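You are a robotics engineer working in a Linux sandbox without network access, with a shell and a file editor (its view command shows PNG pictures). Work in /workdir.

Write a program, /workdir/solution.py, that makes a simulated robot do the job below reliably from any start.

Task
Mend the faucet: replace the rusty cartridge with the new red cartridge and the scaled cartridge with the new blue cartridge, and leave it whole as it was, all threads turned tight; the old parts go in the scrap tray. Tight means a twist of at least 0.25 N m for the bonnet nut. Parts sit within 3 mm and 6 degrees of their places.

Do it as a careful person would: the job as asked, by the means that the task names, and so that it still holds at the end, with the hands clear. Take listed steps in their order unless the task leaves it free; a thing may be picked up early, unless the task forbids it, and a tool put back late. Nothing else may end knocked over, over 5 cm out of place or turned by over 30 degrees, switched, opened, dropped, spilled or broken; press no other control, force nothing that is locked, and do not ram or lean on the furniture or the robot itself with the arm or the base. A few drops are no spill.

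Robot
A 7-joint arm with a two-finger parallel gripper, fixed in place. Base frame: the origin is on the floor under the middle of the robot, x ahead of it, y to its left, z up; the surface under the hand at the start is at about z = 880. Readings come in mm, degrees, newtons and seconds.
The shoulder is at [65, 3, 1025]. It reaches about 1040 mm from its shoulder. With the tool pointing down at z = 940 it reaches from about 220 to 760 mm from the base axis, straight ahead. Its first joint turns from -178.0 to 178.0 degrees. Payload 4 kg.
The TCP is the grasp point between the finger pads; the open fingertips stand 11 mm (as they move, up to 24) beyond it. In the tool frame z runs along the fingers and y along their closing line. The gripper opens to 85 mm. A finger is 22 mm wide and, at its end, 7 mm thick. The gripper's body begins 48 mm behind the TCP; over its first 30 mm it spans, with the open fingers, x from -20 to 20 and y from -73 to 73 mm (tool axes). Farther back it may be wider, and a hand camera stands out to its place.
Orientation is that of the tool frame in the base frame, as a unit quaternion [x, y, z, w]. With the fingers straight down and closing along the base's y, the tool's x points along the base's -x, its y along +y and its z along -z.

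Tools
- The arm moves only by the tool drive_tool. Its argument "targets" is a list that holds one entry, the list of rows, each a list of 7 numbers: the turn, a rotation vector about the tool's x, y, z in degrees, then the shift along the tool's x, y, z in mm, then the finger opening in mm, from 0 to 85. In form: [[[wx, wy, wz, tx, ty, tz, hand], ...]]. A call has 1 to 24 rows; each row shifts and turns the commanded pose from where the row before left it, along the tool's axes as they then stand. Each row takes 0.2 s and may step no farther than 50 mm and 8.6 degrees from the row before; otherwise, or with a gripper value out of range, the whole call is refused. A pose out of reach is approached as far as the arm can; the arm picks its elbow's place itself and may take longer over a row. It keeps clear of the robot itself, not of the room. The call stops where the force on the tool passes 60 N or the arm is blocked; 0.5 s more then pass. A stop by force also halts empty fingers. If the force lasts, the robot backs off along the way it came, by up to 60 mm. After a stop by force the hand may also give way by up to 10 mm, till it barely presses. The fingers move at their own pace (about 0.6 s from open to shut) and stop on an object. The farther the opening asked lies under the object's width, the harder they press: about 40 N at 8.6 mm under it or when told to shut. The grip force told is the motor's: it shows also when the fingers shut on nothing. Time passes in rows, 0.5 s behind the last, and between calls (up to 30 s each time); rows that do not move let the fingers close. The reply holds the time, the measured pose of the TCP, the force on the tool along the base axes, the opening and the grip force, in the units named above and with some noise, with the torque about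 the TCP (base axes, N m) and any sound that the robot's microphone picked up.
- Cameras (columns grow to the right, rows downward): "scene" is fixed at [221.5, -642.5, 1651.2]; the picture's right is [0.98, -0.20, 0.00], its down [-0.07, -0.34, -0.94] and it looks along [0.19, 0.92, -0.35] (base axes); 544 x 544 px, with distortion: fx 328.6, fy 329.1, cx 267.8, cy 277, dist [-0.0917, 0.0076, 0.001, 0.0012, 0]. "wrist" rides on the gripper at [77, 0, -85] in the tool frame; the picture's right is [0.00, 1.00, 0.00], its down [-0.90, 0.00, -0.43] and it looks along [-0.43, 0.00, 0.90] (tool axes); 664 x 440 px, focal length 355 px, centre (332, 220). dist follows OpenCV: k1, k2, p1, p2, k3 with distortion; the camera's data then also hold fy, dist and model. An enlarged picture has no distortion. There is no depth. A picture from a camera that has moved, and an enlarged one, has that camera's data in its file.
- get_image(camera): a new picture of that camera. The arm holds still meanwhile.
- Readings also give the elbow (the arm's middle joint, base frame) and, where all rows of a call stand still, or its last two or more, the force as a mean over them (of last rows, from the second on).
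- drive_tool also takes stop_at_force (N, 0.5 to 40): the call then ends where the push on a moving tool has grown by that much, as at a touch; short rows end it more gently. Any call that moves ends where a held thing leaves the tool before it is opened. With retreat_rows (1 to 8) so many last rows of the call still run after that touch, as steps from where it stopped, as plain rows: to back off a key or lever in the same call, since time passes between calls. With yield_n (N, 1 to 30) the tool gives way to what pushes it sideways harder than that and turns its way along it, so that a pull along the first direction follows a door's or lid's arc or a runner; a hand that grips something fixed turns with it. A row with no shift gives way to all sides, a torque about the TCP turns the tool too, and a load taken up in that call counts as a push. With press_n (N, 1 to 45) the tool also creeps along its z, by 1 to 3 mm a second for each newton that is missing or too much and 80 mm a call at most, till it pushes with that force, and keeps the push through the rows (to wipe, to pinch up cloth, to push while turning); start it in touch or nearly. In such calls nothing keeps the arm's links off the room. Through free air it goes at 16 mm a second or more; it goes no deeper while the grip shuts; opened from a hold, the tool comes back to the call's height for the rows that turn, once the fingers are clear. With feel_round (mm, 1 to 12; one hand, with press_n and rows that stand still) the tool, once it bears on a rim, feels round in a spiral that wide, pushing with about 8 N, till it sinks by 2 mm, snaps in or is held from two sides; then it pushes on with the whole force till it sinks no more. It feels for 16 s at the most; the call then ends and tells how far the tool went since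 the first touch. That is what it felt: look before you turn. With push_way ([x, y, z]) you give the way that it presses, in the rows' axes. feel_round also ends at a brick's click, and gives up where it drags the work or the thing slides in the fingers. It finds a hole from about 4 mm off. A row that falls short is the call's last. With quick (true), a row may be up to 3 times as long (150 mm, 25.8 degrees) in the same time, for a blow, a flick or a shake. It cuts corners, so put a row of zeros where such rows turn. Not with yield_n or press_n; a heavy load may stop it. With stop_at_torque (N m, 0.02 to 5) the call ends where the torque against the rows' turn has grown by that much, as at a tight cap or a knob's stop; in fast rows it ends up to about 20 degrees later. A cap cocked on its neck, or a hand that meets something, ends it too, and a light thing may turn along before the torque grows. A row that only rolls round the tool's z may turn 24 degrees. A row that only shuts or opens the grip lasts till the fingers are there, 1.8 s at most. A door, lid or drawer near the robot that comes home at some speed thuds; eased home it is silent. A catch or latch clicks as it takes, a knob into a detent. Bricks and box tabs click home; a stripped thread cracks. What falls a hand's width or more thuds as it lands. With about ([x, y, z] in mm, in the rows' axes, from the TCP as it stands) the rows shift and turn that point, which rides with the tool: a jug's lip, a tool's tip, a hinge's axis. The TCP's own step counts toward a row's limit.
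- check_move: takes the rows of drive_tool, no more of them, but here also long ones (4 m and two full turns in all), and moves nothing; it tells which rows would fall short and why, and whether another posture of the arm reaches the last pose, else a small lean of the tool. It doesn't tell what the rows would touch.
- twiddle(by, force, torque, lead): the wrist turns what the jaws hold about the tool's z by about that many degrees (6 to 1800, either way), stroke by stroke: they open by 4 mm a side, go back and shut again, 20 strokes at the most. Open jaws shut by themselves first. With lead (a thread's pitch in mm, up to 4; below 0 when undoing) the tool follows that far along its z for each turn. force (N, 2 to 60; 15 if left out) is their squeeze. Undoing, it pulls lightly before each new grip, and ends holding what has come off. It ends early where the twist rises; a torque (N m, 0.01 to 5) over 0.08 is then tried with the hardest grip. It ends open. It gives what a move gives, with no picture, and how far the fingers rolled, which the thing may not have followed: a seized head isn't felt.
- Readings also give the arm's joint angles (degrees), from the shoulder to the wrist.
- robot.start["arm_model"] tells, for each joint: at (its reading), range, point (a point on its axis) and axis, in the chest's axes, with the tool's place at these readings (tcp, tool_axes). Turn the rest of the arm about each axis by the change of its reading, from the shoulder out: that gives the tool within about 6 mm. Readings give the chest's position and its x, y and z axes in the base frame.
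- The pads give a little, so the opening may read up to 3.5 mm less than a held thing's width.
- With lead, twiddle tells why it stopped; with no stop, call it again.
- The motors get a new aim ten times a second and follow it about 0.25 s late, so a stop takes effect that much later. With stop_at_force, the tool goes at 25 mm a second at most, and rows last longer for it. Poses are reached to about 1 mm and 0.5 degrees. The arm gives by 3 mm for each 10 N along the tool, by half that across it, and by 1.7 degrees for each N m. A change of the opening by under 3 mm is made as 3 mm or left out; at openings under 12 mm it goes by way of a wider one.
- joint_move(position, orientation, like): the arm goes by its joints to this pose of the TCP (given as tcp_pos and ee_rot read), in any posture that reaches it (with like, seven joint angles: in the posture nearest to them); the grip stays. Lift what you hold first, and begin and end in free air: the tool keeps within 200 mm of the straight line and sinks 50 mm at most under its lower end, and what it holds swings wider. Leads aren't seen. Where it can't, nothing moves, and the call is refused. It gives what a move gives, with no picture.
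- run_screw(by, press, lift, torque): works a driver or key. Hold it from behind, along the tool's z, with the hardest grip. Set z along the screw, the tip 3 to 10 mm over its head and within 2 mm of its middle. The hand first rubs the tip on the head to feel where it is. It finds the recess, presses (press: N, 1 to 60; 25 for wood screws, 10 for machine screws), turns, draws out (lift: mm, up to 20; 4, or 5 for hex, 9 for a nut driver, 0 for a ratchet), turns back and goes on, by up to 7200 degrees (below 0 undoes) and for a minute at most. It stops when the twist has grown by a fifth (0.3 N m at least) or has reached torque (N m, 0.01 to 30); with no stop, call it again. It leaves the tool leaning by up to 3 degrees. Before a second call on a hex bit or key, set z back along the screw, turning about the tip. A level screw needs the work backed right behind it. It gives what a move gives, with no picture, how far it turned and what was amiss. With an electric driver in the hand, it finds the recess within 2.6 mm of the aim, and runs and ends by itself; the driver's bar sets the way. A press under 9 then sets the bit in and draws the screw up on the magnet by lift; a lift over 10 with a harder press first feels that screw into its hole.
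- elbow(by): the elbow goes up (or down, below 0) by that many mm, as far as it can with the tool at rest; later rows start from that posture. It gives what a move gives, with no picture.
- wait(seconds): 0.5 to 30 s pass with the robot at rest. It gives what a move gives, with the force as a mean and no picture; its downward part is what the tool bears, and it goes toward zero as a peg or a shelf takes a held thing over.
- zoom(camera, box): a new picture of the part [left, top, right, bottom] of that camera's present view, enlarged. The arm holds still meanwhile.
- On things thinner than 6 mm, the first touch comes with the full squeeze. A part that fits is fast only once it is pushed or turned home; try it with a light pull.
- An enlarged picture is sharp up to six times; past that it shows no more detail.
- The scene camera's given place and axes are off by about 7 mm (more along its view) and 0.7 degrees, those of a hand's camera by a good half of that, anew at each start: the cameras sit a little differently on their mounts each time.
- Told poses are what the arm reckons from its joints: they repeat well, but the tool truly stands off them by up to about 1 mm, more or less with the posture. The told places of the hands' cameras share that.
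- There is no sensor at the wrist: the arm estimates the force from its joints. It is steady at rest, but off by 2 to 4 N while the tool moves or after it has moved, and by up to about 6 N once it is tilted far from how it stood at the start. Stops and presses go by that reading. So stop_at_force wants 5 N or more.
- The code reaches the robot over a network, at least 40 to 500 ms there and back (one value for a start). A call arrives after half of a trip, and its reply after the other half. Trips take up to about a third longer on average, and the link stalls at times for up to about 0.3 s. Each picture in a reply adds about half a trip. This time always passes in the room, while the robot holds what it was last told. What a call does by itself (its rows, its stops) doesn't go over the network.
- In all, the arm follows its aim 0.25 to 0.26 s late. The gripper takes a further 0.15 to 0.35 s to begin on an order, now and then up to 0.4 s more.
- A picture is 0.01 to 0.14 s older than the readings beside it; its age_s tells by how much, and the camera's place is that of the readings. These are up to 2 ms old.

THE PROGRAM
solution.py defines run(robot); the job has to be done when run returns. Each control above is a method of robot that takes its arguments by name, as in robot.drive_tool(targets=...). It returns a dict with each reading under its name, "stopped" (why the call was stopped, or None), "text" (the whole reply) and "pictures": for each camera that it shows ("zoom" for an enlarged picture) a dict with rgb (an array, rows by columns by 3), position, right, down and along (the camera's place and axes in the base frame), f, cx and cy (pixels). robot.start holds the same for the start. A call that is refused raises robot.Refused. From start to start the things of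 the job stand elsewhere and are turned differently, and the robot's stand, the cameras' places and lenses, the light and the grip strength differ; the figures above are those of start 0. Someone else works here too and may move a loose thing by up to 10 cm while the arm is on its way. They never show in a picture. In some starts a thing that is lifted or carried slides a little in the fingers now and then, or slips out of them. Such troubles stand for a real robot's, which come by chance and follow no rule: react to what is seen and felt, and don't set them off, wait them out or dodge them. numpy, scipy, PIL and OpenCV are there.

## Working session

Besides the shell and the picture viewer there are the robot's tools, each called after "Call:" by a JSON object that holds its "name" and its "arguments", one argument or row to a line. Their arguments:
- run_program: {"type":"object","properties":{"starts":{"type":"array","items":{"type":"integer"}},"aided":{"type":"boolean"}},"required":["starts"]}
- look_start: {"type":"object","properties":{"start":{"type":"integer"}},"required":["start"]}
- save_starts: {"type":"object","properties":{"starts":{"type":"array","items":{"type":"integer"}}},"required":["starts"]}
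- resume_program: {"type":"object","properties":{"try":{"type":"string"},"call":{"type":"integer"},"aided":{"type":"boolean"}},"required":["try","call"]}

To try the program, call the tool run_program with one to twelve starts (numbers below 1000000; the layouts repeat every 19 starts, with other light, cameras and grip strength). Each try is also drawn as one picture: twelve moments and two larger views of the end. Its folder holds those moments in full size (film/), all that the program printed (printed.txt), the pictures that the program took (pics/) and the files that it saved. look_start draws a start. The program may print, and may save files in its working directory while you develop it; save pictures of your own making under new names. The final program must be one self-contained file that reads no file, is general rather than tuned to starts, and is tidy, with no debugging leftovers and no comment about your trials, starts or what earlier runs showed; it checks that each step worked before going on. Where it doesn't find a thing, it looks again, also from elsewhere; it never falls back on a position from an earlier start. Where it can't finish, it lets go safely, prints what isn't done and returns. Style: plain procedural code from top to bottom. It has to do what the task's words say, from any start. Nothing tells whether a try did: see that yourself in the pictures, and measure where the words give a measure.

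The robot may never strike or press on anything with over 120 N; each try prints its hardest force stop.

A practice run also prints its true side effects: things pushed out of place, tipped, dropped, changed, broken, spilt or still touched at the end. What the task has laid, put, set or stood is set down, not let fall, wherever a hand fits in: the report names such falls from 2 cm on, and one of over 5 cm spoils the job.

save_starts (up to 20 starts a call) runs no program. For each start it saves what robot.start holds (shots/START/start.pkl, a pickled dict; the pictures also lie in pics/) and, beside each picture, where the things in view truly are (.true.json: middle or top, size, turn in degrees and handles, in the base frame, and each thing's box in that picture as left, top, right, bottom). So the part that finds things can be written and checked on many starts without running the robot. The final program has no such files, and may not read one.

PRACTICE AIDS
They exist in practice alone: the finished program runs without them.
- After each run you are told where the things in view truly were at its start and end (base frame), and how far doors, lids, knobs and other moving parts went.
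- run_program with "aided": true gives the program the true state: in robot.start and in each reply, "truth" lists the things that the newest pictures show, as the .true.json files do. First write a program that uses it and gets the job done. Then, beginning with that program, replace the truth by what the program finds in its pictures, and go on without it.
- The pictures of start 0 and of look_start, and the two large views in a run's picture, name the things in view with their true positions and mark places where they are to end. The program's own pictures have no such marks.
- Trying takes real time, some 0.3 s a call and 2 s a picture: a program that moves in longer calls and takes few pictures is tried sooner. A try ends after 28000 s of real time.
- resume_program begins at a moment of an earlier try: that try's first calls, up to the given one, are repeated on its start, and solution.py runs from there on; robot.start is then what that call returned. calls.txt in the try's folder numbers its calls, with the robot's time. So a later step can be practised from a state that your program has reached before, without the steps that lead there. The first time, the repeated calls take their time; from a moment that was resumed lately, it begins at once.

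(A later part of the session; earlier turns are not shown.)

Call:
{"name": "run_program", "arguments": {
  "starts": [1600,1601,1602,1603,1604,1605,1606,1607,1608,1609,1610,1611],
  "aided": false
}}

```text
start 1600: the program ran to its end; ended at 1400 s after 875 calls; force stops 0; side effects: none; picture: runs/068_start1600/film.png
truly, at the start (base frame, mm): red cartridge middle [334.0, -57.0, 915.0], turned -166.0 degrees; blue cartridge middle [256.0, -167.0, 915.0], turned -114.0 degrees; bonnet nut middle [535.0, -287.0, 970.0], turned 135.0 degrees; hot lever handle middle [550.0, -303.0, 1009.0], turned 135.0 degrees; bonnet nut middle [391.0, -144.0, 970.0], turned 135.0 degrees; cold lever handle middle [376.0, -128.0, 1009.0], turned 135.0 degrees; faucet scrap top [662.0, -354.0, 884.0], turned 117.0 degrees; copper pipe piece middle [168.0, -338.0, 887.0], turned 38.0 degrees; copper pipe piece middle [231.0, -373.0, 887.0], turned 49.0 degrees; tool battery middle [333.0, -509.0, 910.0], turned -62.0 degrees; faucet stand middle [474.0, -205.0, 985.0], turned 135.0 degrees; tool battery middle [403.0, -615.0, 910.0], turned -36.0 degrees
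truly, at the end (base frame, mm): red cartridge middle [535.0, -287.0, 979.0], turned 135.0 degrees; bonnet nut middle [535.0, -287.0, 970.0], turned 134.0 degrees; hot lever handle middle [550.0, -302.0, 1009.0], turned 135.0 degrees; bonnet nut middle [391.0, -143.0, 970.0], turned 152.0 degrees; cold lever handle middle [376.0, -128.0, 1009.0], turned 137.0 degrees; rusty cartridge middle [620.0, -356.0, 919.0], turned 140.0 degrees; scaled cartridge middle [687.0, -322.0, 919.0], turned 120.0 degrees; faucet scrap top [662.0, -354.0, 884.0], turned 117.0 degrees; scrap tray middle [662.0, -354.0, 895.0], turned 117.0 degrees; faucet stand middle [474.0, -204.0, 985.0], turned 135.0 degrees; drain drawer middle [552.0, -303.0, 761.0], slid to 0.0 (shut 0.0, open 344.0); copper coupling middle [546.0, -580.0, 896.0], turned -20.0 degrees; thread tape spool middle [607.0, -662.0, 888.0], turned 18.0 degrees; tool battery middle [333.0, -509.0, 910.0], turned -62.0 degrees; faucet leaflet middle [899.0, -628.0, 1013.0], turned 130.0 degrees; tool battery middle [403.0, -615.0, 910.0], turned -36.0 degrees
truly, parts that move: drain drawer slides from 0 (shut) to 344 (open) mm: 0 at the start, 0 to 0 on the way, 0 at the end; tape drawer slides from 0 (shut) to 344 (open) mm: 0 at the start, 0 to 0 on the way, 0 at the end
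The hot bonnet nut is tight, at about 0.66 N m.
The cold bonnet nut is tight, at about 0.75 N m.
Both cartridges are replaced, the faucet is whole again and the old parts are in the scrap tray.

start 1601: the program ran to its end; ended at 1398 s after 812 calls; force stops 0; side effects: none; picture: runs/068_start1601/film.png
truly, at the start (base frame, mm): red cartridge middle [657.0, 308.0, 915.0], turned -166.0 degrees; blue cartridge middle [263.0, 155.0, 915.0], turned 108.0 degrees; bonnet nut middle [582.0, 225.0, 970.0], turned -180.0 degrees; hot lever handle middle [603.0, 225.0, 1009.0], turned -180.0 degrees; bonnet nut middle [378.0, 225.0, 970.0], turned -180.0 degrees; cold lever handle middle [357.0, 225.0, 1009.0], turned -180.0 degrees; scaled cartridge middle [378.0, 225.0, 979.0], turned -180.0 degrees; faucet scrap top [725.0, 156.0, 884.0], turned -179.0 degrees; faucet stand middle [480.0, 240.0, 985.0], turned -180.0 degrees
truly, at the end (base frame, mm): bonnet nut middle [582.0, 225.0, 970.0], turned -174.0 degrees; hot lever handle middle [603.0, 225.0, 1009.0], turned 180.0 degrees; bonnet nut middle [378.0, 225.0, 970.0], turned -176.0 degrees; cold lever handle middle [357.0, 225.0, 1009.0], turned -180.0 degrees; rusty cartridge middle [706.0, 121.0, 919.0], turned 153.0 degrees; scaled cartridge middle [706.0, 194.0, 919.0], turned -160.0 degrees; faucet scrap top [725.0, 156.0, 884.0], turned -179.0 degrees; scrap tray middle [725.0, 156.0, 895.0], turned -179.0 degrees; faucet stand middle [480.0, 241.0, 985.0], turned 180.0 degrees; copper coupling middle [796.0, 25.0, 896.0], turned 25.0 degrees; tool battery middle [595.0, -75.0, 910.0], turned -17.0 degrees; drain drawer middle [604.0, 226.0, 761.0], slid to 0.0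 (shut 0.0, open 344.0); tool battery middle [720.0, -100.0, 910.0], turned 9.0 degrees; thread tape spool middle [897.0, 11.0, 888.0], turned 63.0 degrees; copper pipe piece middle [427.0, -50.0, 887.0], turned 94.0 degrees; trap washer middle [993.0, 29.0, 882.0], turned -60.0 degrees
truly, parts that move: drain drawer slides from 0 (shut) to 344 (open) mm: 0 at the start, 0 to 0 on the way, 0 at the end; tape drawer slides from 0 (shut) to 344 (open) mm: 0 at the start, 0 to 0 on the way, 0 at the end
The hot bonnet nut is tight, at about 0.78 N m.
The cold bonnet nut is tight, at about 0.71 N m.
Both cartridges are replaced, the faucet is whole again and the old parts are in the scrap tray.

start 1602: the program ran to its end; ended at 1267 s after 845 calls; force stops 0; side effects: none; picture: runs/068_start1602/film.png
truly, at the start (base frame, mm): red cartridge middle [241.0, -84.0, 915.0], turned 93.0 degrees; blue cartridge middle [299.0, -7.0, 915.0], turned 173.0 degrees; bonnet nut middle [535.0, -217.0, 970.0], turned 135.0 degrees; hot lever handle middle [550.0, -232.0, 1009.0], turned 135.0 degrees; bonnet nut middle [391.0, -73.0, 970.0], turned 135.0 degrees; cold lever handle middle [376.0, -58.0, 1009.0], turned 135.0 degrees; faucet scrap top [590.0, -373.0, 884.0], turned 148.0 degrees; faucet stand middle [474.0, -134.0, 985.0], turned 135.0 degrees
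truly, at the end (base frame, mm): bonnet nut middle [535.0, -217.0, 970.0], turned 140.0 degrees; hot lever handle middle [550.0, -232.0, 1009.0], turned 135.0 degrees; bonnet nut middle [391.0, -74.0, 970.0], turned 144.0 degrees; cold lever handle middle [375.0, -58.0, 1009.0], turned 136.0 degrees; rusty cartridge middle [577.0, -363.0, 919.0], turned 120.0 degrees; scaled cartridge middle [625.0, -352.0, 919.0], turned 141.0 degrees; faucet scrap top [591.0, -373.0, 884.0], turned 148.0 degrees; scrap tray middle [591.0, -373.0, 895.0], turned 148.0 degrees; copper coupling middle [546.0, -509.0, 896.0], turned -20.0 degrees; faucet stand middle [474.0, -134.0, 985.0], turned 135.0 degrees; thread tape spool middle [607.0, -591.0, 888.0], turned 18.0 degrees; tool battery middle [333.0, -438.0, 910.0], turned -62.0 degrees; tool battery middle [403.0, -544.0, 910.0], turned -36.0 degrees; thirty amp fuse middle [495.0, -625.0, 887.0], turned -13.0 degrees; trap washer middle [688.0, -646.0, 882.0], turned -105.0 degrees; faucet leaflet middle [884.0, -573.0, 1013.0], turned 127.0 degrees
truly, parts that move: drain drawer slides from 0 (shut) to 344 (open) mm: 0 at the start, 0 to 0 on the way, 0 at the end; tape drawer slides from 0 (shut) to 344 (open) mm: 0 at the start, 0 to 0 on the way, 0 at the end
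The hot bonnet nut is tight, at about 0.83 N m.
The cold bonnet nut is tight, at about 0.73 N m.
Both cartridges are replaced, the faucet is whole again and the old parts are in the scrap tray.

start 1603: the program ran to its end; ended at 1259 s after 847 calls; force stops 0; side effects: none; picture: runs/068_start1603/film.png
truly, at the start (base frame, mm): red cartridge middle [244.0, 300.0, 915.0], turned -147.0 degrees; blue cartridge middle [371.0, 146.0, 915.0], turned 45.0 degrees; bonnet nut middle [532.0, 275.0, 970.0], turned -180.0 degrees; hot lever handle middle [553.0, 275.0, 1009.0], turned -180.0 degrees; bonnet nut middle [328.0, 275.0, 970.0], turned -180.0 degrees; cold lever handle middle [307.0, 275.0, 1009.0], turned -180.0 degrees; rusty cartridge middle [532.0, 275.0, 979.0], turned -180.0 degrees; faucet scrap top [647.0, 190.0, 884.0], turned -176.0 degrees; tool battery middle [545.0, -25.0, 910.0], turned -17.0 degrees; copper pipe piece middle [377.0, 0.0, 887.0], turned 94.0 degrees; copper pipe piece middle [308.0, -20.0, 887.0], turned 83.0 degrees; faucet stand middle [430.0, 290.0, 985.0], turned -180.0 degrees; tool battery middle [670.0, -50.0, 910.0], turned 9.0 degrees; scrap tray middle [647.0, 190.0, 895.0], turned -176.0 degrees; copper coupling middle [746.0, 75.0, 896.0], turned 25.0 degrees; thirty amp fuse middle [791.0, -42.0, 887.0], turned 32.0 degrees
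truly, at the end (base frame, mm): red cartridge middle [532.0, 275.0, 979.0], turned -180.0 degrees; bonnet nut middle [532.0, 275.0, 970.0], turned 169.0 degrees; hot lever handle middle [553.0, 275.0, 1009.0], turned -180.0 degrees; bonnet nut middle [328.0, 275.0, 970.0], turned -174.0 degrees; cold lever handle middle [307.0, 275.0, 1010.0], turned -180.0 degrees; rusty cartridge middle [630.0, 154.0, 919.0], turned 160.0 degrees; scaled cartridge middle [626.0, 226.0, 919.0], turned 140.0 degrees; faucet scrap top [647.0, 190.0, 884.0], turned -176.0 degrees; scrap tray middle [647.0, 190.0, 895.0], turned -176.0 degrees; faucet stand middle [430.0, 290.0, 985.0], turned 180.0 degrees; copper coupling middle [746.0, 75.0, 896.0], turned 25.0 degrees; tool battery middle [545.0, -25.0, 910.0], turned -17.0 degrees; tool battery middle [670.0, -50.0, 910.0], turned 9.0 degrees; thread tape spool middle [847.0, 61.0, 888.0], turned 63.0 degrees; thirty amp fuse middle [791.0, -42.0, 887.0], turned 32.0 degrees; faucet leaflet middle [983.0, 253.0, 1013.0], turned 176.0 degrees
truly, parts that move: drain drawer slides from 0 (shut) to 344 (open) mm: 0 at the start, 0 to 0 on the way, 0 at the end
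The hot bonnet nut is tight, at about 0.70 N m.
The cold bonnet nut is tight, at about 0.55 N m.
Both cartridges are replaced, the faucet is whole again and the old parts are in the scrap tray.

start 1604: the program ran to its end; ended at 1369 s after 814 calls; force stops 0; side effects: none; picture: runs/068_start1604/film.png
truly, at the start (base frame, mm): red cartridge middle [443.0, 28.0, 915.0], turned -89.0 degrees; blue cartridge middle [378.0, 19.0, 915.0], turned -116.0 degrees; bonnet nut middle [582.0, 125.0, 970.0], turned -180.0 degrees; hot lever handle middle [603.0, 125.0, 1009.0], turned 180.0 degrees; bonnet nut middle [378.0, 125.0, 970.0], turned -180.0 degrees; cold lever handle middle [357.0, 125.0, 1009.0], turned 180.0 degrees; faucet scrap top [726.0, 108.0, 884.0], turned 157.0 degrees; copper pipe piece middle [427.0, -150.0, 887.0], turned 94.0 degrees; copper pipe piece middle [358.0, -170.0, 887.0], turned 83.0 degrees; faucet stand middle [480.0, 140.0, 985.0], turned 180.0 degrees; tool battery middle [595.0, -175.0, 910.0], turned -17.0 degrees
truly, at the end (base frame, mm): bonnet nut middle [582.0, 125.0, 970.0], turned -178.0 degrees; hot lever handle middle [603.0, 125.0, 1009.0], turned -179.0 degrees; bonnet nut middle [378.0, 125.0, 970.0], turned -179.0 degrees; cold lever handle middle [357.0, 125.0, 1009.0], turned 180.0 degrees; rusty cartridge middle [698.0, 82.0, 919.0], turned 180.0 degrees; scaled cartridge middle [724.0, 150.0, 919.0], turned 160.0 degrees; faucet scrap top [726.0, 108.0, 884.0], turned 157.0 degrees; scrap tray middle [726.0, 108.0, 895.0], turned 157.0 degrees; faucet stand middle [480.0, 140.0, 985.0], turned -180.0 degrees; copper coupling middle [796.0, -75.0, 896.0], turned 25.0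 degrees; thread tape spool middle [897.0, -89.0, 888.0], turned 63.0 degrees; tool battery middle [595.0, -175.0, 910.0], turned -17.0 degrees; tool battery middle [720.0, -200.0, 910.0], turned 9.0 degrees; faucet leaflet middle [1057.0, 149.0, 1013.0], turned -178.0 degrees; thirty amp fuse middle [841.0, -192.0, 887.0], turned 32.0 degrees; trap washer middle [993.0, -71.0, 882.0], turned -60.0 degrees
truly, parts that move: drain drawer slides from 0 (shut) to 344 (open) mm: 0 at the start, 0 to 0 on the way, 0 at the end
The hot bonnet nut is tight, at about 0.67 N m.
The cold bonnet nut is tight, at about 0.75 N m.
Both cartridges are replaced, the faucet is whole again and the old parts are in the scrap tray.

start 1605: the program ran to its end; ended at 1314 s after 906 calls; force stops 0; side effects: none; picture: runs/068_start1605/film.png
truly, at the start (base frame, mm): red cartridge middle [400.0, -252.0, 915.0], turned -135.0 degrees; blue cartridge middle [242.0, -482.0, 915.0], turned 17.0 degrees; bonnet nut middle [375.0, -532.0, 970.0], turned 90.0 degrees; hot lever handle middle [375.0, -553.0, 1009.0], turned 90.0 degrees; bonnet nut middle [375.0, -328.0, 970.0], turned 90.0 degrees; cold lever handle middle [375.0, -307.0, 1009.0], turned 90.0 degrees; scaled cartridge middle [375.0, -328.0, 979.0], turned 90.0 degrees; faucet scrap top [342.0, -663.0, 884.0], turned 95.0 degrees; copper pipe piece middle [100.0, -377.0, 887.0], turned 4.0 degrees; copper pipe piece middle [80.0, -308.0, 887.0], turned -7.0 degrees; tool battery middle [75.0, -545.0, 910.0], turned -107.0 degrees; faucet stand middle [390.0, -430.0, 985.0], turned 90.0 degrees; tool battery middle [50.0, -670.0, 910.0], turned -81.0 degrees; scrap tray middle [342.0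, -663.0, 895.0], turned 95.0 degrees
truly, at the end (base frame, mm): bonnet nut middle [375.0, -532.0, 970.0], turned 123.0 degrees; hot lever handle middle [374.0, -553.0, 1009.0], turned 88.0 degrees; bonnet nut middle [375.0, -328.0, 970.0], turned 107.0 degrees; cold lever handle middle [375.0, -307.0, 1009.0], turned 91.0 degrees; rusty cartridge middle [305.0, -650.0, 919.0], turned 40.0 degrees; scaled cartridge middle [376.0, -685.0, 919.0], turned 80.0 degrees; faucet scrap top [342.0, -663.0, 884.0], turned 95.0 degrees; scrap tray middle [342.0, -663.0, 895.0], turned 95.0 degrees; faucet stand middle [390.0, -430.0, 985.0], turned 90.0 degrees; copper coupling middle [175.0, -746.0, 896.0], turned -65.0 degrees; thread tape spool middle [161.0, -848.0, 888.0], turned -27.0 degrees; faucet leaflet middle [374.0, -977.0, 1013.0], turned 90.0 degrees; tool battery middle [75.0, -545.0, 910.0], turned -107.0 degrees; tool battery middle [50.0, -670.0, 910.0], turned -81.0 degrees; thirty amp fuse middle [58.0, -791.0, 887.0], turned -58.0 degrees; trap washer middle [179.0, -943.0, 882.0], turned -150.0 degrees
truly, parts that move: drain drawer slides from 0 (shut) to 344 (open) mm: 0 at the start, 0 to 0 on the way, 0 at the end
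Trying again: the hot handle did not come along.
Trying again: the red cartridge has moved.
The hot bonnet nut is tight, at about 0.87 N m.
The cold bonnet nut is tight, at about 0.65 N m.
Both cartridges are replaced, the faucet is whole again and the old parts are in the scrap tray.

start 1606: the program ran to its end; ended at 1512 s after 937 calls; force stops 0; side effects: none; picture: runs/068_start1606/film.png
truly, at the start (base frame, mm): red cartridge middle [450.0, 42.0, 915.0], turned 140.0 degrees; blue cartridge middle [319.0, -24.0, 915.0], turned 23.0 degrees; bonnet nut middle [535.0, -217.0, 970.0], turned 135.0 degrees; hot lever handle middle [550.0, -232.0, 1009.0], turned 135.0 degrees; bonnet nut middle [391.0, -73.0, 970.0], turned 135.0 degrees; cold lever handle middle [376.0, -58.0, 1009.0], turned 135.0 degrees; faucet scrap top [663.0, -306.0, 884.0], turned 114.0 degrees; faucet stand middle [474.0, -134.0, 985.0], turned 135.0 degrees; copper pipe piece middle [231.0, -302.0, 887.0], turned 49.0 degrees; tool battery middle [333.0, -438.0, 910.0], turned -62.0 degrees; copper pipe piece middle [168.0, -267.0, 887.0], turned 38.0 degrees; tool battery middle [403.0, -544.0, 910.0], turned -36.0 degrees; scrap tray middle [663.0, -306.0, 895.0], turned 114.0 degrees; copper coupling middle [546.0, -509.0, 896.0], turned -20.0 degrees
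truly, at the end (base frame, mm): red cartridge middle [535.0, -216.0, 979.0], turned 135.0 degrees; bonnet nut middle [535.0, -216.0, 970.0], turned 137.0 degrees; hot lever handle middle [550.0, -232.0, 1009.0], turned 135.0 degrees; bonnet nut middle [391.0, -73.0, 970.0], turned 134.0 degrees; cold lever handle middle [376.0, -57.0, 1009.0], turned 135.0 degrees; rusty cartridge middle [622.0, -304.0, 919.0], turned 140.0 degrees; scaled cartridge middle [688.0, -274.0, 919.0], turned 140.0 degrees; faucet scrap top [663.0, -306.0, 884.0], turned 114.0 degrees; scrap tray middle [663.0, -306.0, 895.0], turned 114.0 degrees; faucet stand middle [474.0, -134.0, 985.0], turned 135.0 degrees; copper coupling middle [546.0, -509.0, 896.0], turned -20.0 degrees; drain drawer middle [552.0, -232.0, 761.0], slid to 0.0 (shut 0.0, open 344.0); faucet leaflet middle [871.0, -550.0, 1013.0], turned 136.0 degrees; thread tape spool middle [607.0, -591.0, 888.0], turned 18.0 degrees; tool battery middle [333.0, -438.0, 910.0], turned -62.0 degrees; tool battery middle [403.0, -544.0, 910.0], turned -36.0 degrees
truly, parts that move: drain drawer slides from 0 (shut) to 344 (open) mm: 0 at the start, 0 to 0 on the way, 0 at the end; tape drawer slides from 0 (shut) to 344 (open) mm: 0 at the start, 0 to 0 on the way, 0 at the end
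The hot bonnet nut is tight, at about 0.68 N m.
Trying again: the blue cartridge sits twisted.
The cold bonnet nut is tight, at about 0.72 N m.
Trying again: the cold handle has slid in the fingers.
Both cartridges are replaced, the faucet is whole again and the old parts are in the scrap tray.

start 1607: the program ran to its end; ended at 1416 s after 910 calls; force stops 0; side effects: none; picture: runs/068_start1607/film.png
truly, at the start (base frame, mm): red cartridge middle [389.0, 55.0, 915.0], turned -128.0 degrees; blue cartridge middle [406.0, 111.0, 915.0], turned 20.0 degrees; bonnet nut middle [570.0, -181.0, 970.0], turned 135.0 degrees; hot lever handle middle [586.0, -197.0, 1009.0], turned 135.0 degrees; bonnet nut middle [427.0, -38.0, 970.0], turned 135.0 degrees; cold lever handle middle [411.0, -22.0, 1009.0], turned 135.0 degrees; rusty cartridge middle [570.0, -181.0, 979.0], turned 135.0 degrees; scaled cartridge middle [427.0, -38.0, 979.0], turned 135.0 degrees; faucet scrap top [687.0, -270.0, 884.0], turned 139.0 degrees; copper pipe piece middle [267.0, -267.0, 887.0], turned 49.0 degrees; copper pipe piece middle [203.0, -232.0, 887.0], turned 38.0 degrees; tool battery middle [368.0, -403.0, 910.0], turned -62.0 degrees; faucet stand middle [509.0, -98.0, 985.0], turned 135.0 degrees; tool battery middle [439.0, -509.0, 910.0], turned -36.0 degrees; copper coupling middle [581.0, -474.0, 896.0], turned -20.0 degrees
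truly, at the end (base frame, mm): bonnet nut middle [570.0, -181.0, 970.0], turned 140.0 degrees; hot lever handle middle [586.0, -197.0, 1009.0], turned 135.0 degrees; bonnet nut middle [427.0, -38.0, 970.0], turned 143.0 degrees; cold lever handle middle [412.0, -22.0, 1009.0], turned 134.0 degrees; rusty cartridge middle [648.0, -285.0, 919.0], turned 120.0 degrees; scaled cartridge middle [697.0, -231.0, 919.0], turned 120.0 degrees; faucet scrap top [687.0, -270.0, 884.0], turned 139.0 degrees; scrap tray middle [687.0, -270.0, 895.0], turned 139.0 degrees; faucet stand middle [510.0, -99.0, 985.0], turned 135.0 degrees; copper coupling middle [581.0, -474.0, 896.0], turned -20.0 degrees; drain drawer middle [587.0, -196.0, 761.0], slid to 0.0 (shut 0.0, open 344.0); faucet leaflet middle [868.0, -507.0, 1013.0], turned 130.0 degrees; tool battery middle [368.0, -403.0, 910.0], turned -62.0 degrees; thread tape spool middle [643.0, -556.0, 888.0], turned 18.0 degrees; tool battery middle [439.0, -509.0, 910.0], turned -36.0 degrees; thirty amp fuse middle [530.0, -589.0, 887.0], turned -13.0 degrees
truly, parts that move: drain drawer slides from 0 (shut) to 344 (open) mm: 0 at the start, 0 to 0 on the way, 0 at the end
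The hot bonnet nut is tight, at about 0.68 N m.
Trying again: the hot handle has moved.
Trying again: the hot handle has moved.
Trying again: the hand has no room to put the hot handle down.
The cold bonnet nut is tight, at about 0.65 N m.
Both cartridges are replaced, the faucet is whole again and the old parts are in the scrap tray.

start 1608: the program ran to its end; ended at 1350 s after 833 calls; force stops 0; side effects: none; picture: runs/068_start1608/film.png
truly, at the start (base frame, mm): red cartridge middle [209.0, 356.0, 915.0], turned 159.0 degrees; blue cartridge middle [291.0, 161.0, 915.0], turned 176.0 degrees; bonnet nut middle [532.0, 275.0, 970.0], turned -180.0 degrees; hot lever handle middle [553.0, 275.0, 1009.0], turned -180.0 degrees; bonnet nut middle [328.0, 275.0, 970.0], turned -180.0 degrees; cold lever handle middle [307.0, 275.0, 1009.0], turned -180.0 degrees; faucet scrap top [646.0, 278.0, 884.0], turned -179.0 degrees; faucet stand middle [430.0, 290.0, 985.0], turned -180.0 degrees
truly, at the end (base frame, mm): red cartridge middle [531.0, 275.0, 979.0], turned -179.0 degrees; bonnet nut middle [532.0, 275.0, 970.0], turned 180.0 degrees; hot lever handle middle [553.0, 275.0, 1009.0], turned 179.0 degrees; bonnet nut middle [328.0, 275.0, 970.0], turned 171.0 degrees; cold lever handle middle [307.0, 275.0, 1009.0], turned 180.0 degrees; rusty cartridge middle [628.0, 243.0, 919.0], turned 180.0 degrees; scaled cartridge middle [647.0, 316.0, 919.0], turned -160.0 degrees; faucet scrap top [646.0, 278.0, 884.0], turned -179.0 degrees; scrap tray middle [646.0, 278.0, 895.0], turned -179.0 degrees; faucet stand middle [430.0, 290.0, 985.0], turned -180.0 degrees; copper coupling middle [746.0, 75.0, 896.0], turned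 25.0 degrees; faucet leaflet middle [961.0, 255.0, 1013.0], turned -178.0 degrees; thread tape spool middle [847.0, 61.0, 888.0], turned 63.0 degrees; tool battery middle [545.0, -25.0, 910.0], turned -17.0 degrees; tool battery middle [670.0, -50.0, 910.0], turned 9.0 degrees; trap washer middle [943.0, 79.0, 882.0], turned -60.0 degrees
truly, parts that move: drain drawer slides from 0 (shut) to 344 (open) mm: 0 at the start, 0 to 0 on the way, 0 at the end
The hot bonnet nut is tight, at about 0.62 N m.
The cold bonnet nut is tight, at about 0.64 N m.
Both cartridges are replaced, the faucet is whole again and the old parts are in the scrap tray.

start 1609: the program ran to its end; ended at 1582 s after 1018 calls; force stops 0; side effects: none; picture: runs/068_start1609/film.png
truly, at the start (base frame, mm): red cartridge middle [409.0, 41.0, 915.0], turned -32.0 degrees; blue cartridge middle [254.0, -111.0, 915.0], turned 128.0 degrees; bonnet nut middle [570.0, -252.0, 970.0], turned 135.0 degrees; hot lever handle middle [586.0, -267.0, 1009.0], turned 135.0 degrees; bonnet nut middle [427.0, -108.0, 970.0], turned 135.0 degrees; cold lever handle middle [411.0, -93.0, 1009.0], turned 135.0 degrees; faucet scrap top [685.0, -375.0, 884.0], turned 154.0 degrees; faucet stand middle [509.0, -169.0, 985.0], turned 135.0 degrees
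truly, at the end (base frame, mm): bonnet nut middle [571.0, -252.0, 970.0], turned 140.0 degrees; hot lever handle middle [586.0, -267.0, 1009.0], turned 135.0 degrees; bonnet nut middle [427.0, -108.0, 970.0], turned 136.0 degrees; cold lever handle middle [411.0, -93.0, 1009.0], turned 135.0 degrees; rusty cartridge middle [683.0, -336.0, 919.0], turned 120.0 degrees; scaled cartridge middle [650.0, -400.0, 919.0], turned 120.0 degrees; faucet scrap top [685.0, -375.0, 884.0], turned 154.0 degrees; scrap tray middle [685.0, -375.0, 895.0], turned 154.0 degrees; copper coupling middle [581.0, -545.0, 896.0], turned -20.0 degrees; faucet stand middle [509.0, -169.0, 985.0], turned 135.0 degrees; thread tape spool middle [643.0, -627.0, 888.0], turned 18.0 degrees; tool battery middle [439.0, -580.0, 910.0], turned -36.0 degrees; tool battery middle [367.0, -474.0, 910.0], turned -62.0 degrees; thirty amp fuse middle [530.0, -660.0, 887.0], turned -13.0 degrees; trap washer middle [723.0, -681.0, 882.0], turned -105.0 degrees; faucet leaflet middle [912.0, -603.0, 1013.0], turned 138.0 degrees
truly, parts that move: drain drawer slides from 0 (shut) to 344 (open) mm: 0 at the start, 0 to 0 on the way, 0 at the end
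The hot bonnet nut is tight, at about 0.59 N m.
Trying again: the hot handle has slid in the fingers.
Trying again: the hot handle slipped out of the fingers.
The cold bonnet nut is tight, at about 0.70 N m.
Both cartridges are replaced, the faucet is whole again and the old parts are in the scrap tray.

start 1610: the program ran to its end; ended at 1188 s after 814 calls; force stops 0; side effects: none; picture: runs/068_start1610/film.png
truly, at the start (base frame, mm): red cartridge middle [263.0, 40.0, 915.0], turned -134.0 degrees; blue cartridge middle [184.0, 298.0, 915.0], turned -22.0 degrees; bonnet nut middle [532.0, 175.0, 970.0], turned -180.0 degrees; hot lever handle middle [553.0, 175.0, 1009.0], turned -180.0 degrees; bonnet nut middle [328.0, 175.0, 970.0], turned -180.0 degrees; cold lever handle middle [307.0, 175.0, 1009.0], turned -180.0 degrees; faucet scrap top [654.0, 165.0, 884.0], turned 177.0 degrees; faucet stand middle [430.0, 190.0, 985.0], turned -180.0 degrees; copper pipe piece middle [377.0, -100.0, 887.0], turned 94.0 degrees; copper pipe piece middle [308.0, -120.0, 887.0], turned 83.0 degrees; tool battery middle [545.0, -125.0, 910.0], turned -17.0 degrees; scrap tray middle [654.0, 165.0, 895.0], turned 177.0 degrees; tool battery middle [670.0, -150.0, 910.0], turned 9.0 degrees; copper coupling middle [746.0, -25.0, 896.0], turned 25.0 degrees
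truly, at the end (base frame, mm): bonnet nut middle [532.0, 175.0, 970.0], turned -175.0 degrees; hot lever handle middle [553.0, 175.0, 1009.0], turned 179.0 degrees; bonnet nut middle [328.0, 175.0, 970.0], turned -176.0 degrees; cold lever handle middle [307.0, 175.0, 1009.0], turned -179.0 degrees; rusty cartridge middle [634.0, 127.0, 919.0], turned -180.0 degrees; scaled cartridge middle [637.0, 199.0, 919.0], turned 140.0 degrees; faucet scrap top [654.0, 165.0, 884.0], turned 177.0 degrees; scrap tray middle [654.0, 165.0, 895.0], turned 177.0 degrees; faucet stand middle [430.0, 190.0, 985.0], turned 180.0 degrees; copper coupling middle [746.0, -25.0, 896.0], turned 25.0 degrees; faucet leaflet middle [962.0, 186.0, 1013.0], turned 178.0 degrees; thread tape spool middle [847.0, -39.0, 888.0], turned 63.0 degrees; tool battery middle [545.0, -125.0, 910.0], turned -17.0 degrees; tool battery middle [670.0, -150.0, 910.0], turned 9.0 degrees; trap washer middle [943.0, -21.0, 882.0], turned -60.0 degrees; thirty amp fuse middle [791.0, -142.0, 887.0], turned 32.0 degrees
truly, parts that move: drain drawer slides from 0 (shut) to 344 (open) mm: 0 at the start, 0 to 0 on the way, 0 at the end; tape drawer slides from 0 (shut) to 344 (open) mm: 0 at the start, 0 to 0 on the way, 0 at the end
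The hot bonnet nut is tight, at about 0.61 N m.
The cold bonnet nut is tight, at about 0.71 N m.
Both cartridges are replaced, the faucet is whole again and the old parts are in the scrap tray.

start 1611: the program ran to its end; ended at 1272 s after 891 calls; force stops 0; side effects: none; picture: runs/068_start1611/film.png
truly, at the start (base frame, mm): red cartridge middle [299.0, 259.0, 915.0], turned -52.0 degrees; blue cartridge middle [234.0, 266.0, 915.0], turned 85.0 degrees; bonnet nut middle [582.0, 175.0, 970.0], turned -180.0 degrees; hot lever handle middle [603.0, 175.0, 1009.0], turned -180.0 degrees; bonnet nut middle [378.0, 175.0, 970.0], turned -180.0 degrees; cold lever handle middle [357.0, 175.0, 1009.0], turned -180.0 degrees; faucet scrap top [701.0, 166.0, 884.0], turned 173.0 degrees; faucet stand middle [480.0, 190.0, 985.0], turned -180.0 degrees; copper pipe piece middle [427.0, -100.0, 887.0], turned 94.0 degrees; copper pipe piece middle [358.0, -120.0, 887.0], turned 83.0 degrees; tool battery middle [595.0, -125.0, 910.0], turned -17.0 degrees
truly, at the end (base frame, mm): red cartridge middle [582.0, 175.0, 979.0], turned 179.0 degrees; bonnet nut middle [582.0, 175.0, 970.0], turned -174.0 degrees; hot lever handle middle [603.0, 175.0, 1009.0], turned 179.0 degrees; bonnet nut middle [378.0, 175.0, 970.0], turned -157.0 degrees; cold lever handle middle [357.0, 175.0, 1010.0], turned -179.0 degrees; rusty cartridge middle [679.0, 133.0, 919.0], turned -180.0 degrees; scaled cartridge middle [685.0, 205.0, 919.0], turned 140.0 degrees; faucet scrap top [701.0, 166.0, 884.0], turned 173.0 degrees; scrap tray middle [701.0, 166.0, 895.0], turned 173.0 degrees; faucet stand middle [480.0, 190.0, 985.0], turned -180.0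 degrees; copper coupling middle [796.0, -25.0, 896.0], turned 25.0 degrees; faucet leaflet middle [1026.0, 196.0, 1013.0], turned -180.0 degrees; tool battery middle [595.0, -125.0, 910.0], turned -17.0 degrees; thread tape spool middle [897.0, -39.0, 888.0], turned 63.0 degrees; tool battery middle [720.0, -150.0, 910.0], turned 9.0 degrees; thirty amp fuse middle [841.0, -142.0, 887.0], turned 32.0 degrees
truly, parts that move: drain drawer slides from 0 (shut) to 344 (open) mm: 0 at the start, 0 to 0 on the way, 0 at the end; tape drawer slides from 0 (shut) to 344 (open) mm: 0 at the start, 0 to 0 on the way, 0 at the end
The hot bonnet nut is tight, at about 0.68 N m.
Trying again: the cold bonnet nut has moved.
Trying again: the cold bonnet nut has moved.
The cold bonnet nut is tight, at about 0.59 N m.
Both cartridges are replaced, the faucet is whole again and the old parts are in the scrap tray.
```

```bash
cd /workdir && cat dev/seat.py && python3 dev/seat.py '068_*' && ls v | head -50
```

```text
"the last close picture of each seated new cartridge, and the last of each handle"
import sys,glob,json,os,cv2,numpy as np
from PIL import Image
rows=[]
for run in sorted(glob.glob('/workdir/runs/'+sys.argv[1])):
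    if not os.path.isdir(run): continue
    fs=sorted(glob.glob(run+'/pics/*zoom*.json'),key=lambda f:int(os.path.basename(f).split('_')[0]))
    J=[json.load(open(f)) for f in fs]; top=max(j['f'] for j in J); ims={}
    for k,(f,j) in enumerate(zip(fs,J)):
        if j['f']>1300:
            im=np.array(Image.open(f[:-5]+'.png').convert('RGB')); r,g,b=im.astype(int).transpose(2,0,1)
            red,blue=((r>g*1.8)&(r>60)&(g<b*1.5)).mean(),((b>r*1.4)&(b>60)).mean()
            if max(red,blue)>0.05: ims['red' if red>blue else 'blue']=(os.path.basename(f)[:-10],im,j['position'])
    for c in ('red','blue'):
        n,im,p=ims.get(c,('none',np.zeros((440,664,3),np.uint8),[0,0,0]))
        im=cv2.resize(im[:,112:552],(240,240),interpolation=cv2.INTER_AREA)
        cv2.putText(im,run[-4:]+' '+n+' %d,%d'%tuple(p[:2]),(3,16),0,0.5,(0,255,255),1); rows.append(im)
while len(rows)%8: rows.append(rows[0]*0)
Image.fromarray(np.vstack([np.hstack(rows[k:k+8]) for k in range(0,len(rows),8)])).save('/workdir/v/z.png')
sc.png
wr_a.png
wr_b.png
y.png
z.png
```

```bash
cd /workdir && cat dev/y13.py; echo ------; cat dev/y14.py; echo -----; cat build.sh; echo ----; cat src/z_run.py
```

```text
def run(robot):
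    S.update(robot=robot, grip=58, held=None); note(robot.start)
    def nut():
        T=robot.get_image(camera='wrist')['truth']
        return min([t for t in T if t['name']=='bonnet nut'],key=lambda t:apart(t['centre'],S['p']))
    def yaw(): return yaw_and_lean(S['R'])[0]
    t=nut(); T=robot.get_image(camera='wrist')['truth']; c=np.array(t['centre'],float)
    line=[x for x in T if x['name']=='faucet stand'][0]['yaw']
    side=min((line+s for s in (90,-90)),key=lambda y:abs(last_joint(c,hand_axes(y))))
    R=hand_axes(side+wrap(t['yaw']+15-side,30)); p=at_height(c,981.3)
    move(at_height(c,1060),R); print('before',t['yaw']); feel_to(p); settle(p,R); set_grip(0); y0=yaw()-t['yaw']
    def steps(d,n,limit=9):
        out=[]
        for k in range(n):
            r=drive([[0,0,d,0,0,0]]+[[0]*6]*2); q=r['wrist_torque'][2]; out.append('%.0f:%.2f'%(wrap(yaw()-y0),q))
            if 'heard' in r['text'] or r['stopped']: out.append(str(r['stopped'])+r['text'].partition('heard')[2][:60]); break
            if abs(q)>limit: break
        print('step',d,' '.join(out),'| nut',nut()['yaw'],'w',S['width'],'grip',r['grasp_force'])
    steps(-2,12); steps(2,30,0.75); steps(-2,30); steps(2,55,1.2); steps(-2,12); steps(2,45)
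    print(rest(2)['text'])
    set_grip(58); move(at_height(c,1060)); print(nut())
------


# ---- tightness probe: after tightening, undo by steps and read the torque, then tighten again
def _nut(side):
    T=S['robot'].get_image(camera='wrist')['truth']
    return min([t for t in T if t['name']=='bonnet nut'],key=lambda t:apart(t['centre'],S['valves'][side]['seat']['foot']))
_drive=drive; _seen=[]
def drive(rows,**k):
    r=_drive(rows,**k)
    if len(rows)==3 and abs(rows[0][2])==2 and not any(rows[1]): _seen.append(S['twist'])
    _D['gf']=r['grasp_force']
    return r
_pt=pull_tight
def pull_tight(sweep,idle):
    del _seen[:]; w=S['width']; r=_pt(sweep,idle)
    print('pull idle %.2f grip %.0f w %.1f->%.1f'%(idle,_D['gf'],w,S['width']),' '.join('%.2f'%(x-idle) for x in _seen),'=> %.2f'%r[1]); return r
def probe(side):
    nut=S['valves'][side]['nut']; t=_nut(side); first,last=free_sweep(side); y=first+15; y+=wrap(t['yaw']+15-y,30); p=nut['foot']+NUT_GRIP*UP
    move(at_height(p,S['p'][2]),hand_axes(y)); feel_to(p); settle(p,hand_axes(y)); w=set_grip(0); del _seen[:]
    for k in range(24): drive([[0,0,-2,0,0,0],[0]*6,[0]*6])
    idle=np.mean(_seen[-10:]); print('PROBE nut',t['yaw'],'w',w,'idle %.2f undo'%idle,' '.join('%.2f'%(idle-x) for x in _seen[:16]))
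    set_grip(NUT_OPENING); move(at_height(S['p'],clear_height(side)+TIP))
def mend(side):
    valve=S['valves'][side]
    bring(valve['handle'],'bench'); check_valve(side)
    move(at_height(S['p'],clear_height(side)+TIP+20)); S['grip']=NUT_OPENING
    travel(at_height(valve['nut']['foot'],clear_height(side)+TIP),hand_axes(sum(free_sweep(side))/2)); probe(side)
    for back in (700,60,75):
        turn_nut(side,back); turn_nut(side,-2000); probe(side)
    if side=='cold': raise Trouble('probe done')
-----
#!/bin/bash
cd /workdir; cat src/[a-z]_*.py "$@" > solution.py; python3 -m pyflakes solution.py 2>/dev/null; python3 -c "import solution"; wc -l solution.py
----
# ---------------------------------------------------------------- the job

def undo_nut(side):
    """Unscrew the nut. Should that go wrong, it is turned further when it does not lift off."""
    try:
        check_valve(side)
        turn_nut(side, 1100)
    except Trouble as trouble:
        print(f'Trying again: {trouble}.')


def fit_cartridge(side):
    """Put the new cartridge in; if it has twisted on the way, take it out and begin anew."""
    cartridge = S['valves'][side]['new']
    for allowed in (3.5, 3.5, 5, 5.5):
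        bring(cartridge, side)
        try:
            if abs(twist_of(cartridge)) <= allowed:
                return
            print(f"Trying again: the {cartridge['name']} sits twisted.")
        except Trouble as trouble:
            print(f'Trying again: {trouble}.')
    raise Trouble(f"the {cartridge['name']} does not sit straight")


def fit_nut(side):
    """Put the nut on and turn it tight; if it does not run true, take it off and begin anew."""
    nut = S['valves'][side]['nut']
    for _ in range(3):
        bring(nut, side)
        try:
            twist = turn_nut(side, -2000)
            if twist:
                check_valve(side)
                print(f"The {nut['name']} is tight, at about {twist:.2f} N m.")
                return
            print(f"Trying again: the {nut['name']} did not come tight.")
            turn_nut(side, 360)
        except Trouble as trouble:
            print(f'Trying again: {trouble}.')
    raise Trouble(f"the {nut['name']} does not come tight")


def press_cap(side):
    """Press a handle down with the fingertips. Tells whether it snapped in, or sits as low as it did at first."""
    above = cap_of(side) + (TIP + 30) * UP
    for force in (25, 45, 45, 45):
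        met = touch_cap(side)
        home = met and force > 25 and S['p'][2] < S['touches'][side] + 0.55
        if met and not home:
            home = 'snap' in drive([[0] * 6] * 12, press_n=force)['text'].partition('heard')[2]
        move(above, step=8)
        settle(above, S['R'])
        if home or not met:
            break
    set_grip(85)
    return home


def fit_handle(side):
    """Put the handle on and press it home, with its lever as it was."""
    handle = S['valves'][side]['handle']
    for _ in range(3):
        bring(handle, side)
        try:
            home = press_cap(side)
            check_valve(side)
            if home and abs(wrap(bearing(handle['axes'][:, 0]) - valve_goals(handle, side)[0][2])) < 4:
                return
            print(f"Trying again: the {handle['name']} does not sit as it should.")
        except Trouble as trouble:
            print(f'Trying again: {trouble}.')
    raise Trouble(f"the {handle['name']} does not go home")


def mend(side):
    valve = S['valves'][side]
    bring(valve['handle'], 'bench')
    undo_nut(side)
    bring(valve['nut'], 'bench')
    bring(valve['old'], 'tray')
    fit_cartridge(side)
    fit_nut(side)
    fit_handle(side)


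def let_go():
    """Lower whatever is still in the hand till it rests on something, open, and rise clear."""
    if S['held']:
        S['held'] = None
        feel_to(at_height(S['p'], S['bench'] + TIP))
        set_grip(min(S['width'] + 12, 85))
    move(at_height(S['p'], min(max(S['p'][2] + 60, S['bench'] + 200), ceiling(S['p'], S['R']))))


def list_undone():
    if not S['valves']:
        print('Neither cartridge is replaced.')
    for side, valve in S['valves'].items():
        for key, place in (('old', 'tray'), ('new', side), ('nut', side), ('handle', side)):
            if valve[key]['place'] != place:
                print(f"The {valve[key]['name']} is not in its place.")


def run(robot):
    S.update(robot=robot, mount=np.zeros(6), bench=880.0, grip=85, held=None, tray=None, valves={},
             misses=[], clutter=(np.zeros(3), np.zeros((2, 2), np.float32)))
    note(robot.start)
    lens = view_of(robot.start['pictures']['wrist'])
    S.update(lens=lens, eye=(lens['p'] - S['p']) @ S['R'], eye_axes=S['R'].T @ lens['R'], eye_offset=np.zeros(3))
    try:
        measure_faucet()
        survey()
        find_tray()
        for valve in S['valves'].values():
            find_cartridge(valve['new'])
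        map_clutter()
        for side in S['valves']:
            mend(side)
        find_tray()
        for valve in S['valves'].values():
            bring(valve['old'], 'tray')
        print('Both cartridges are replaced, the faucet is whole again and the old parts are in the scrap tray.')
    except (Trouble, robot.Refused) as trouble:
        print(f'Not finished: {trouble}.')
        list_undone()
    let_go()
```

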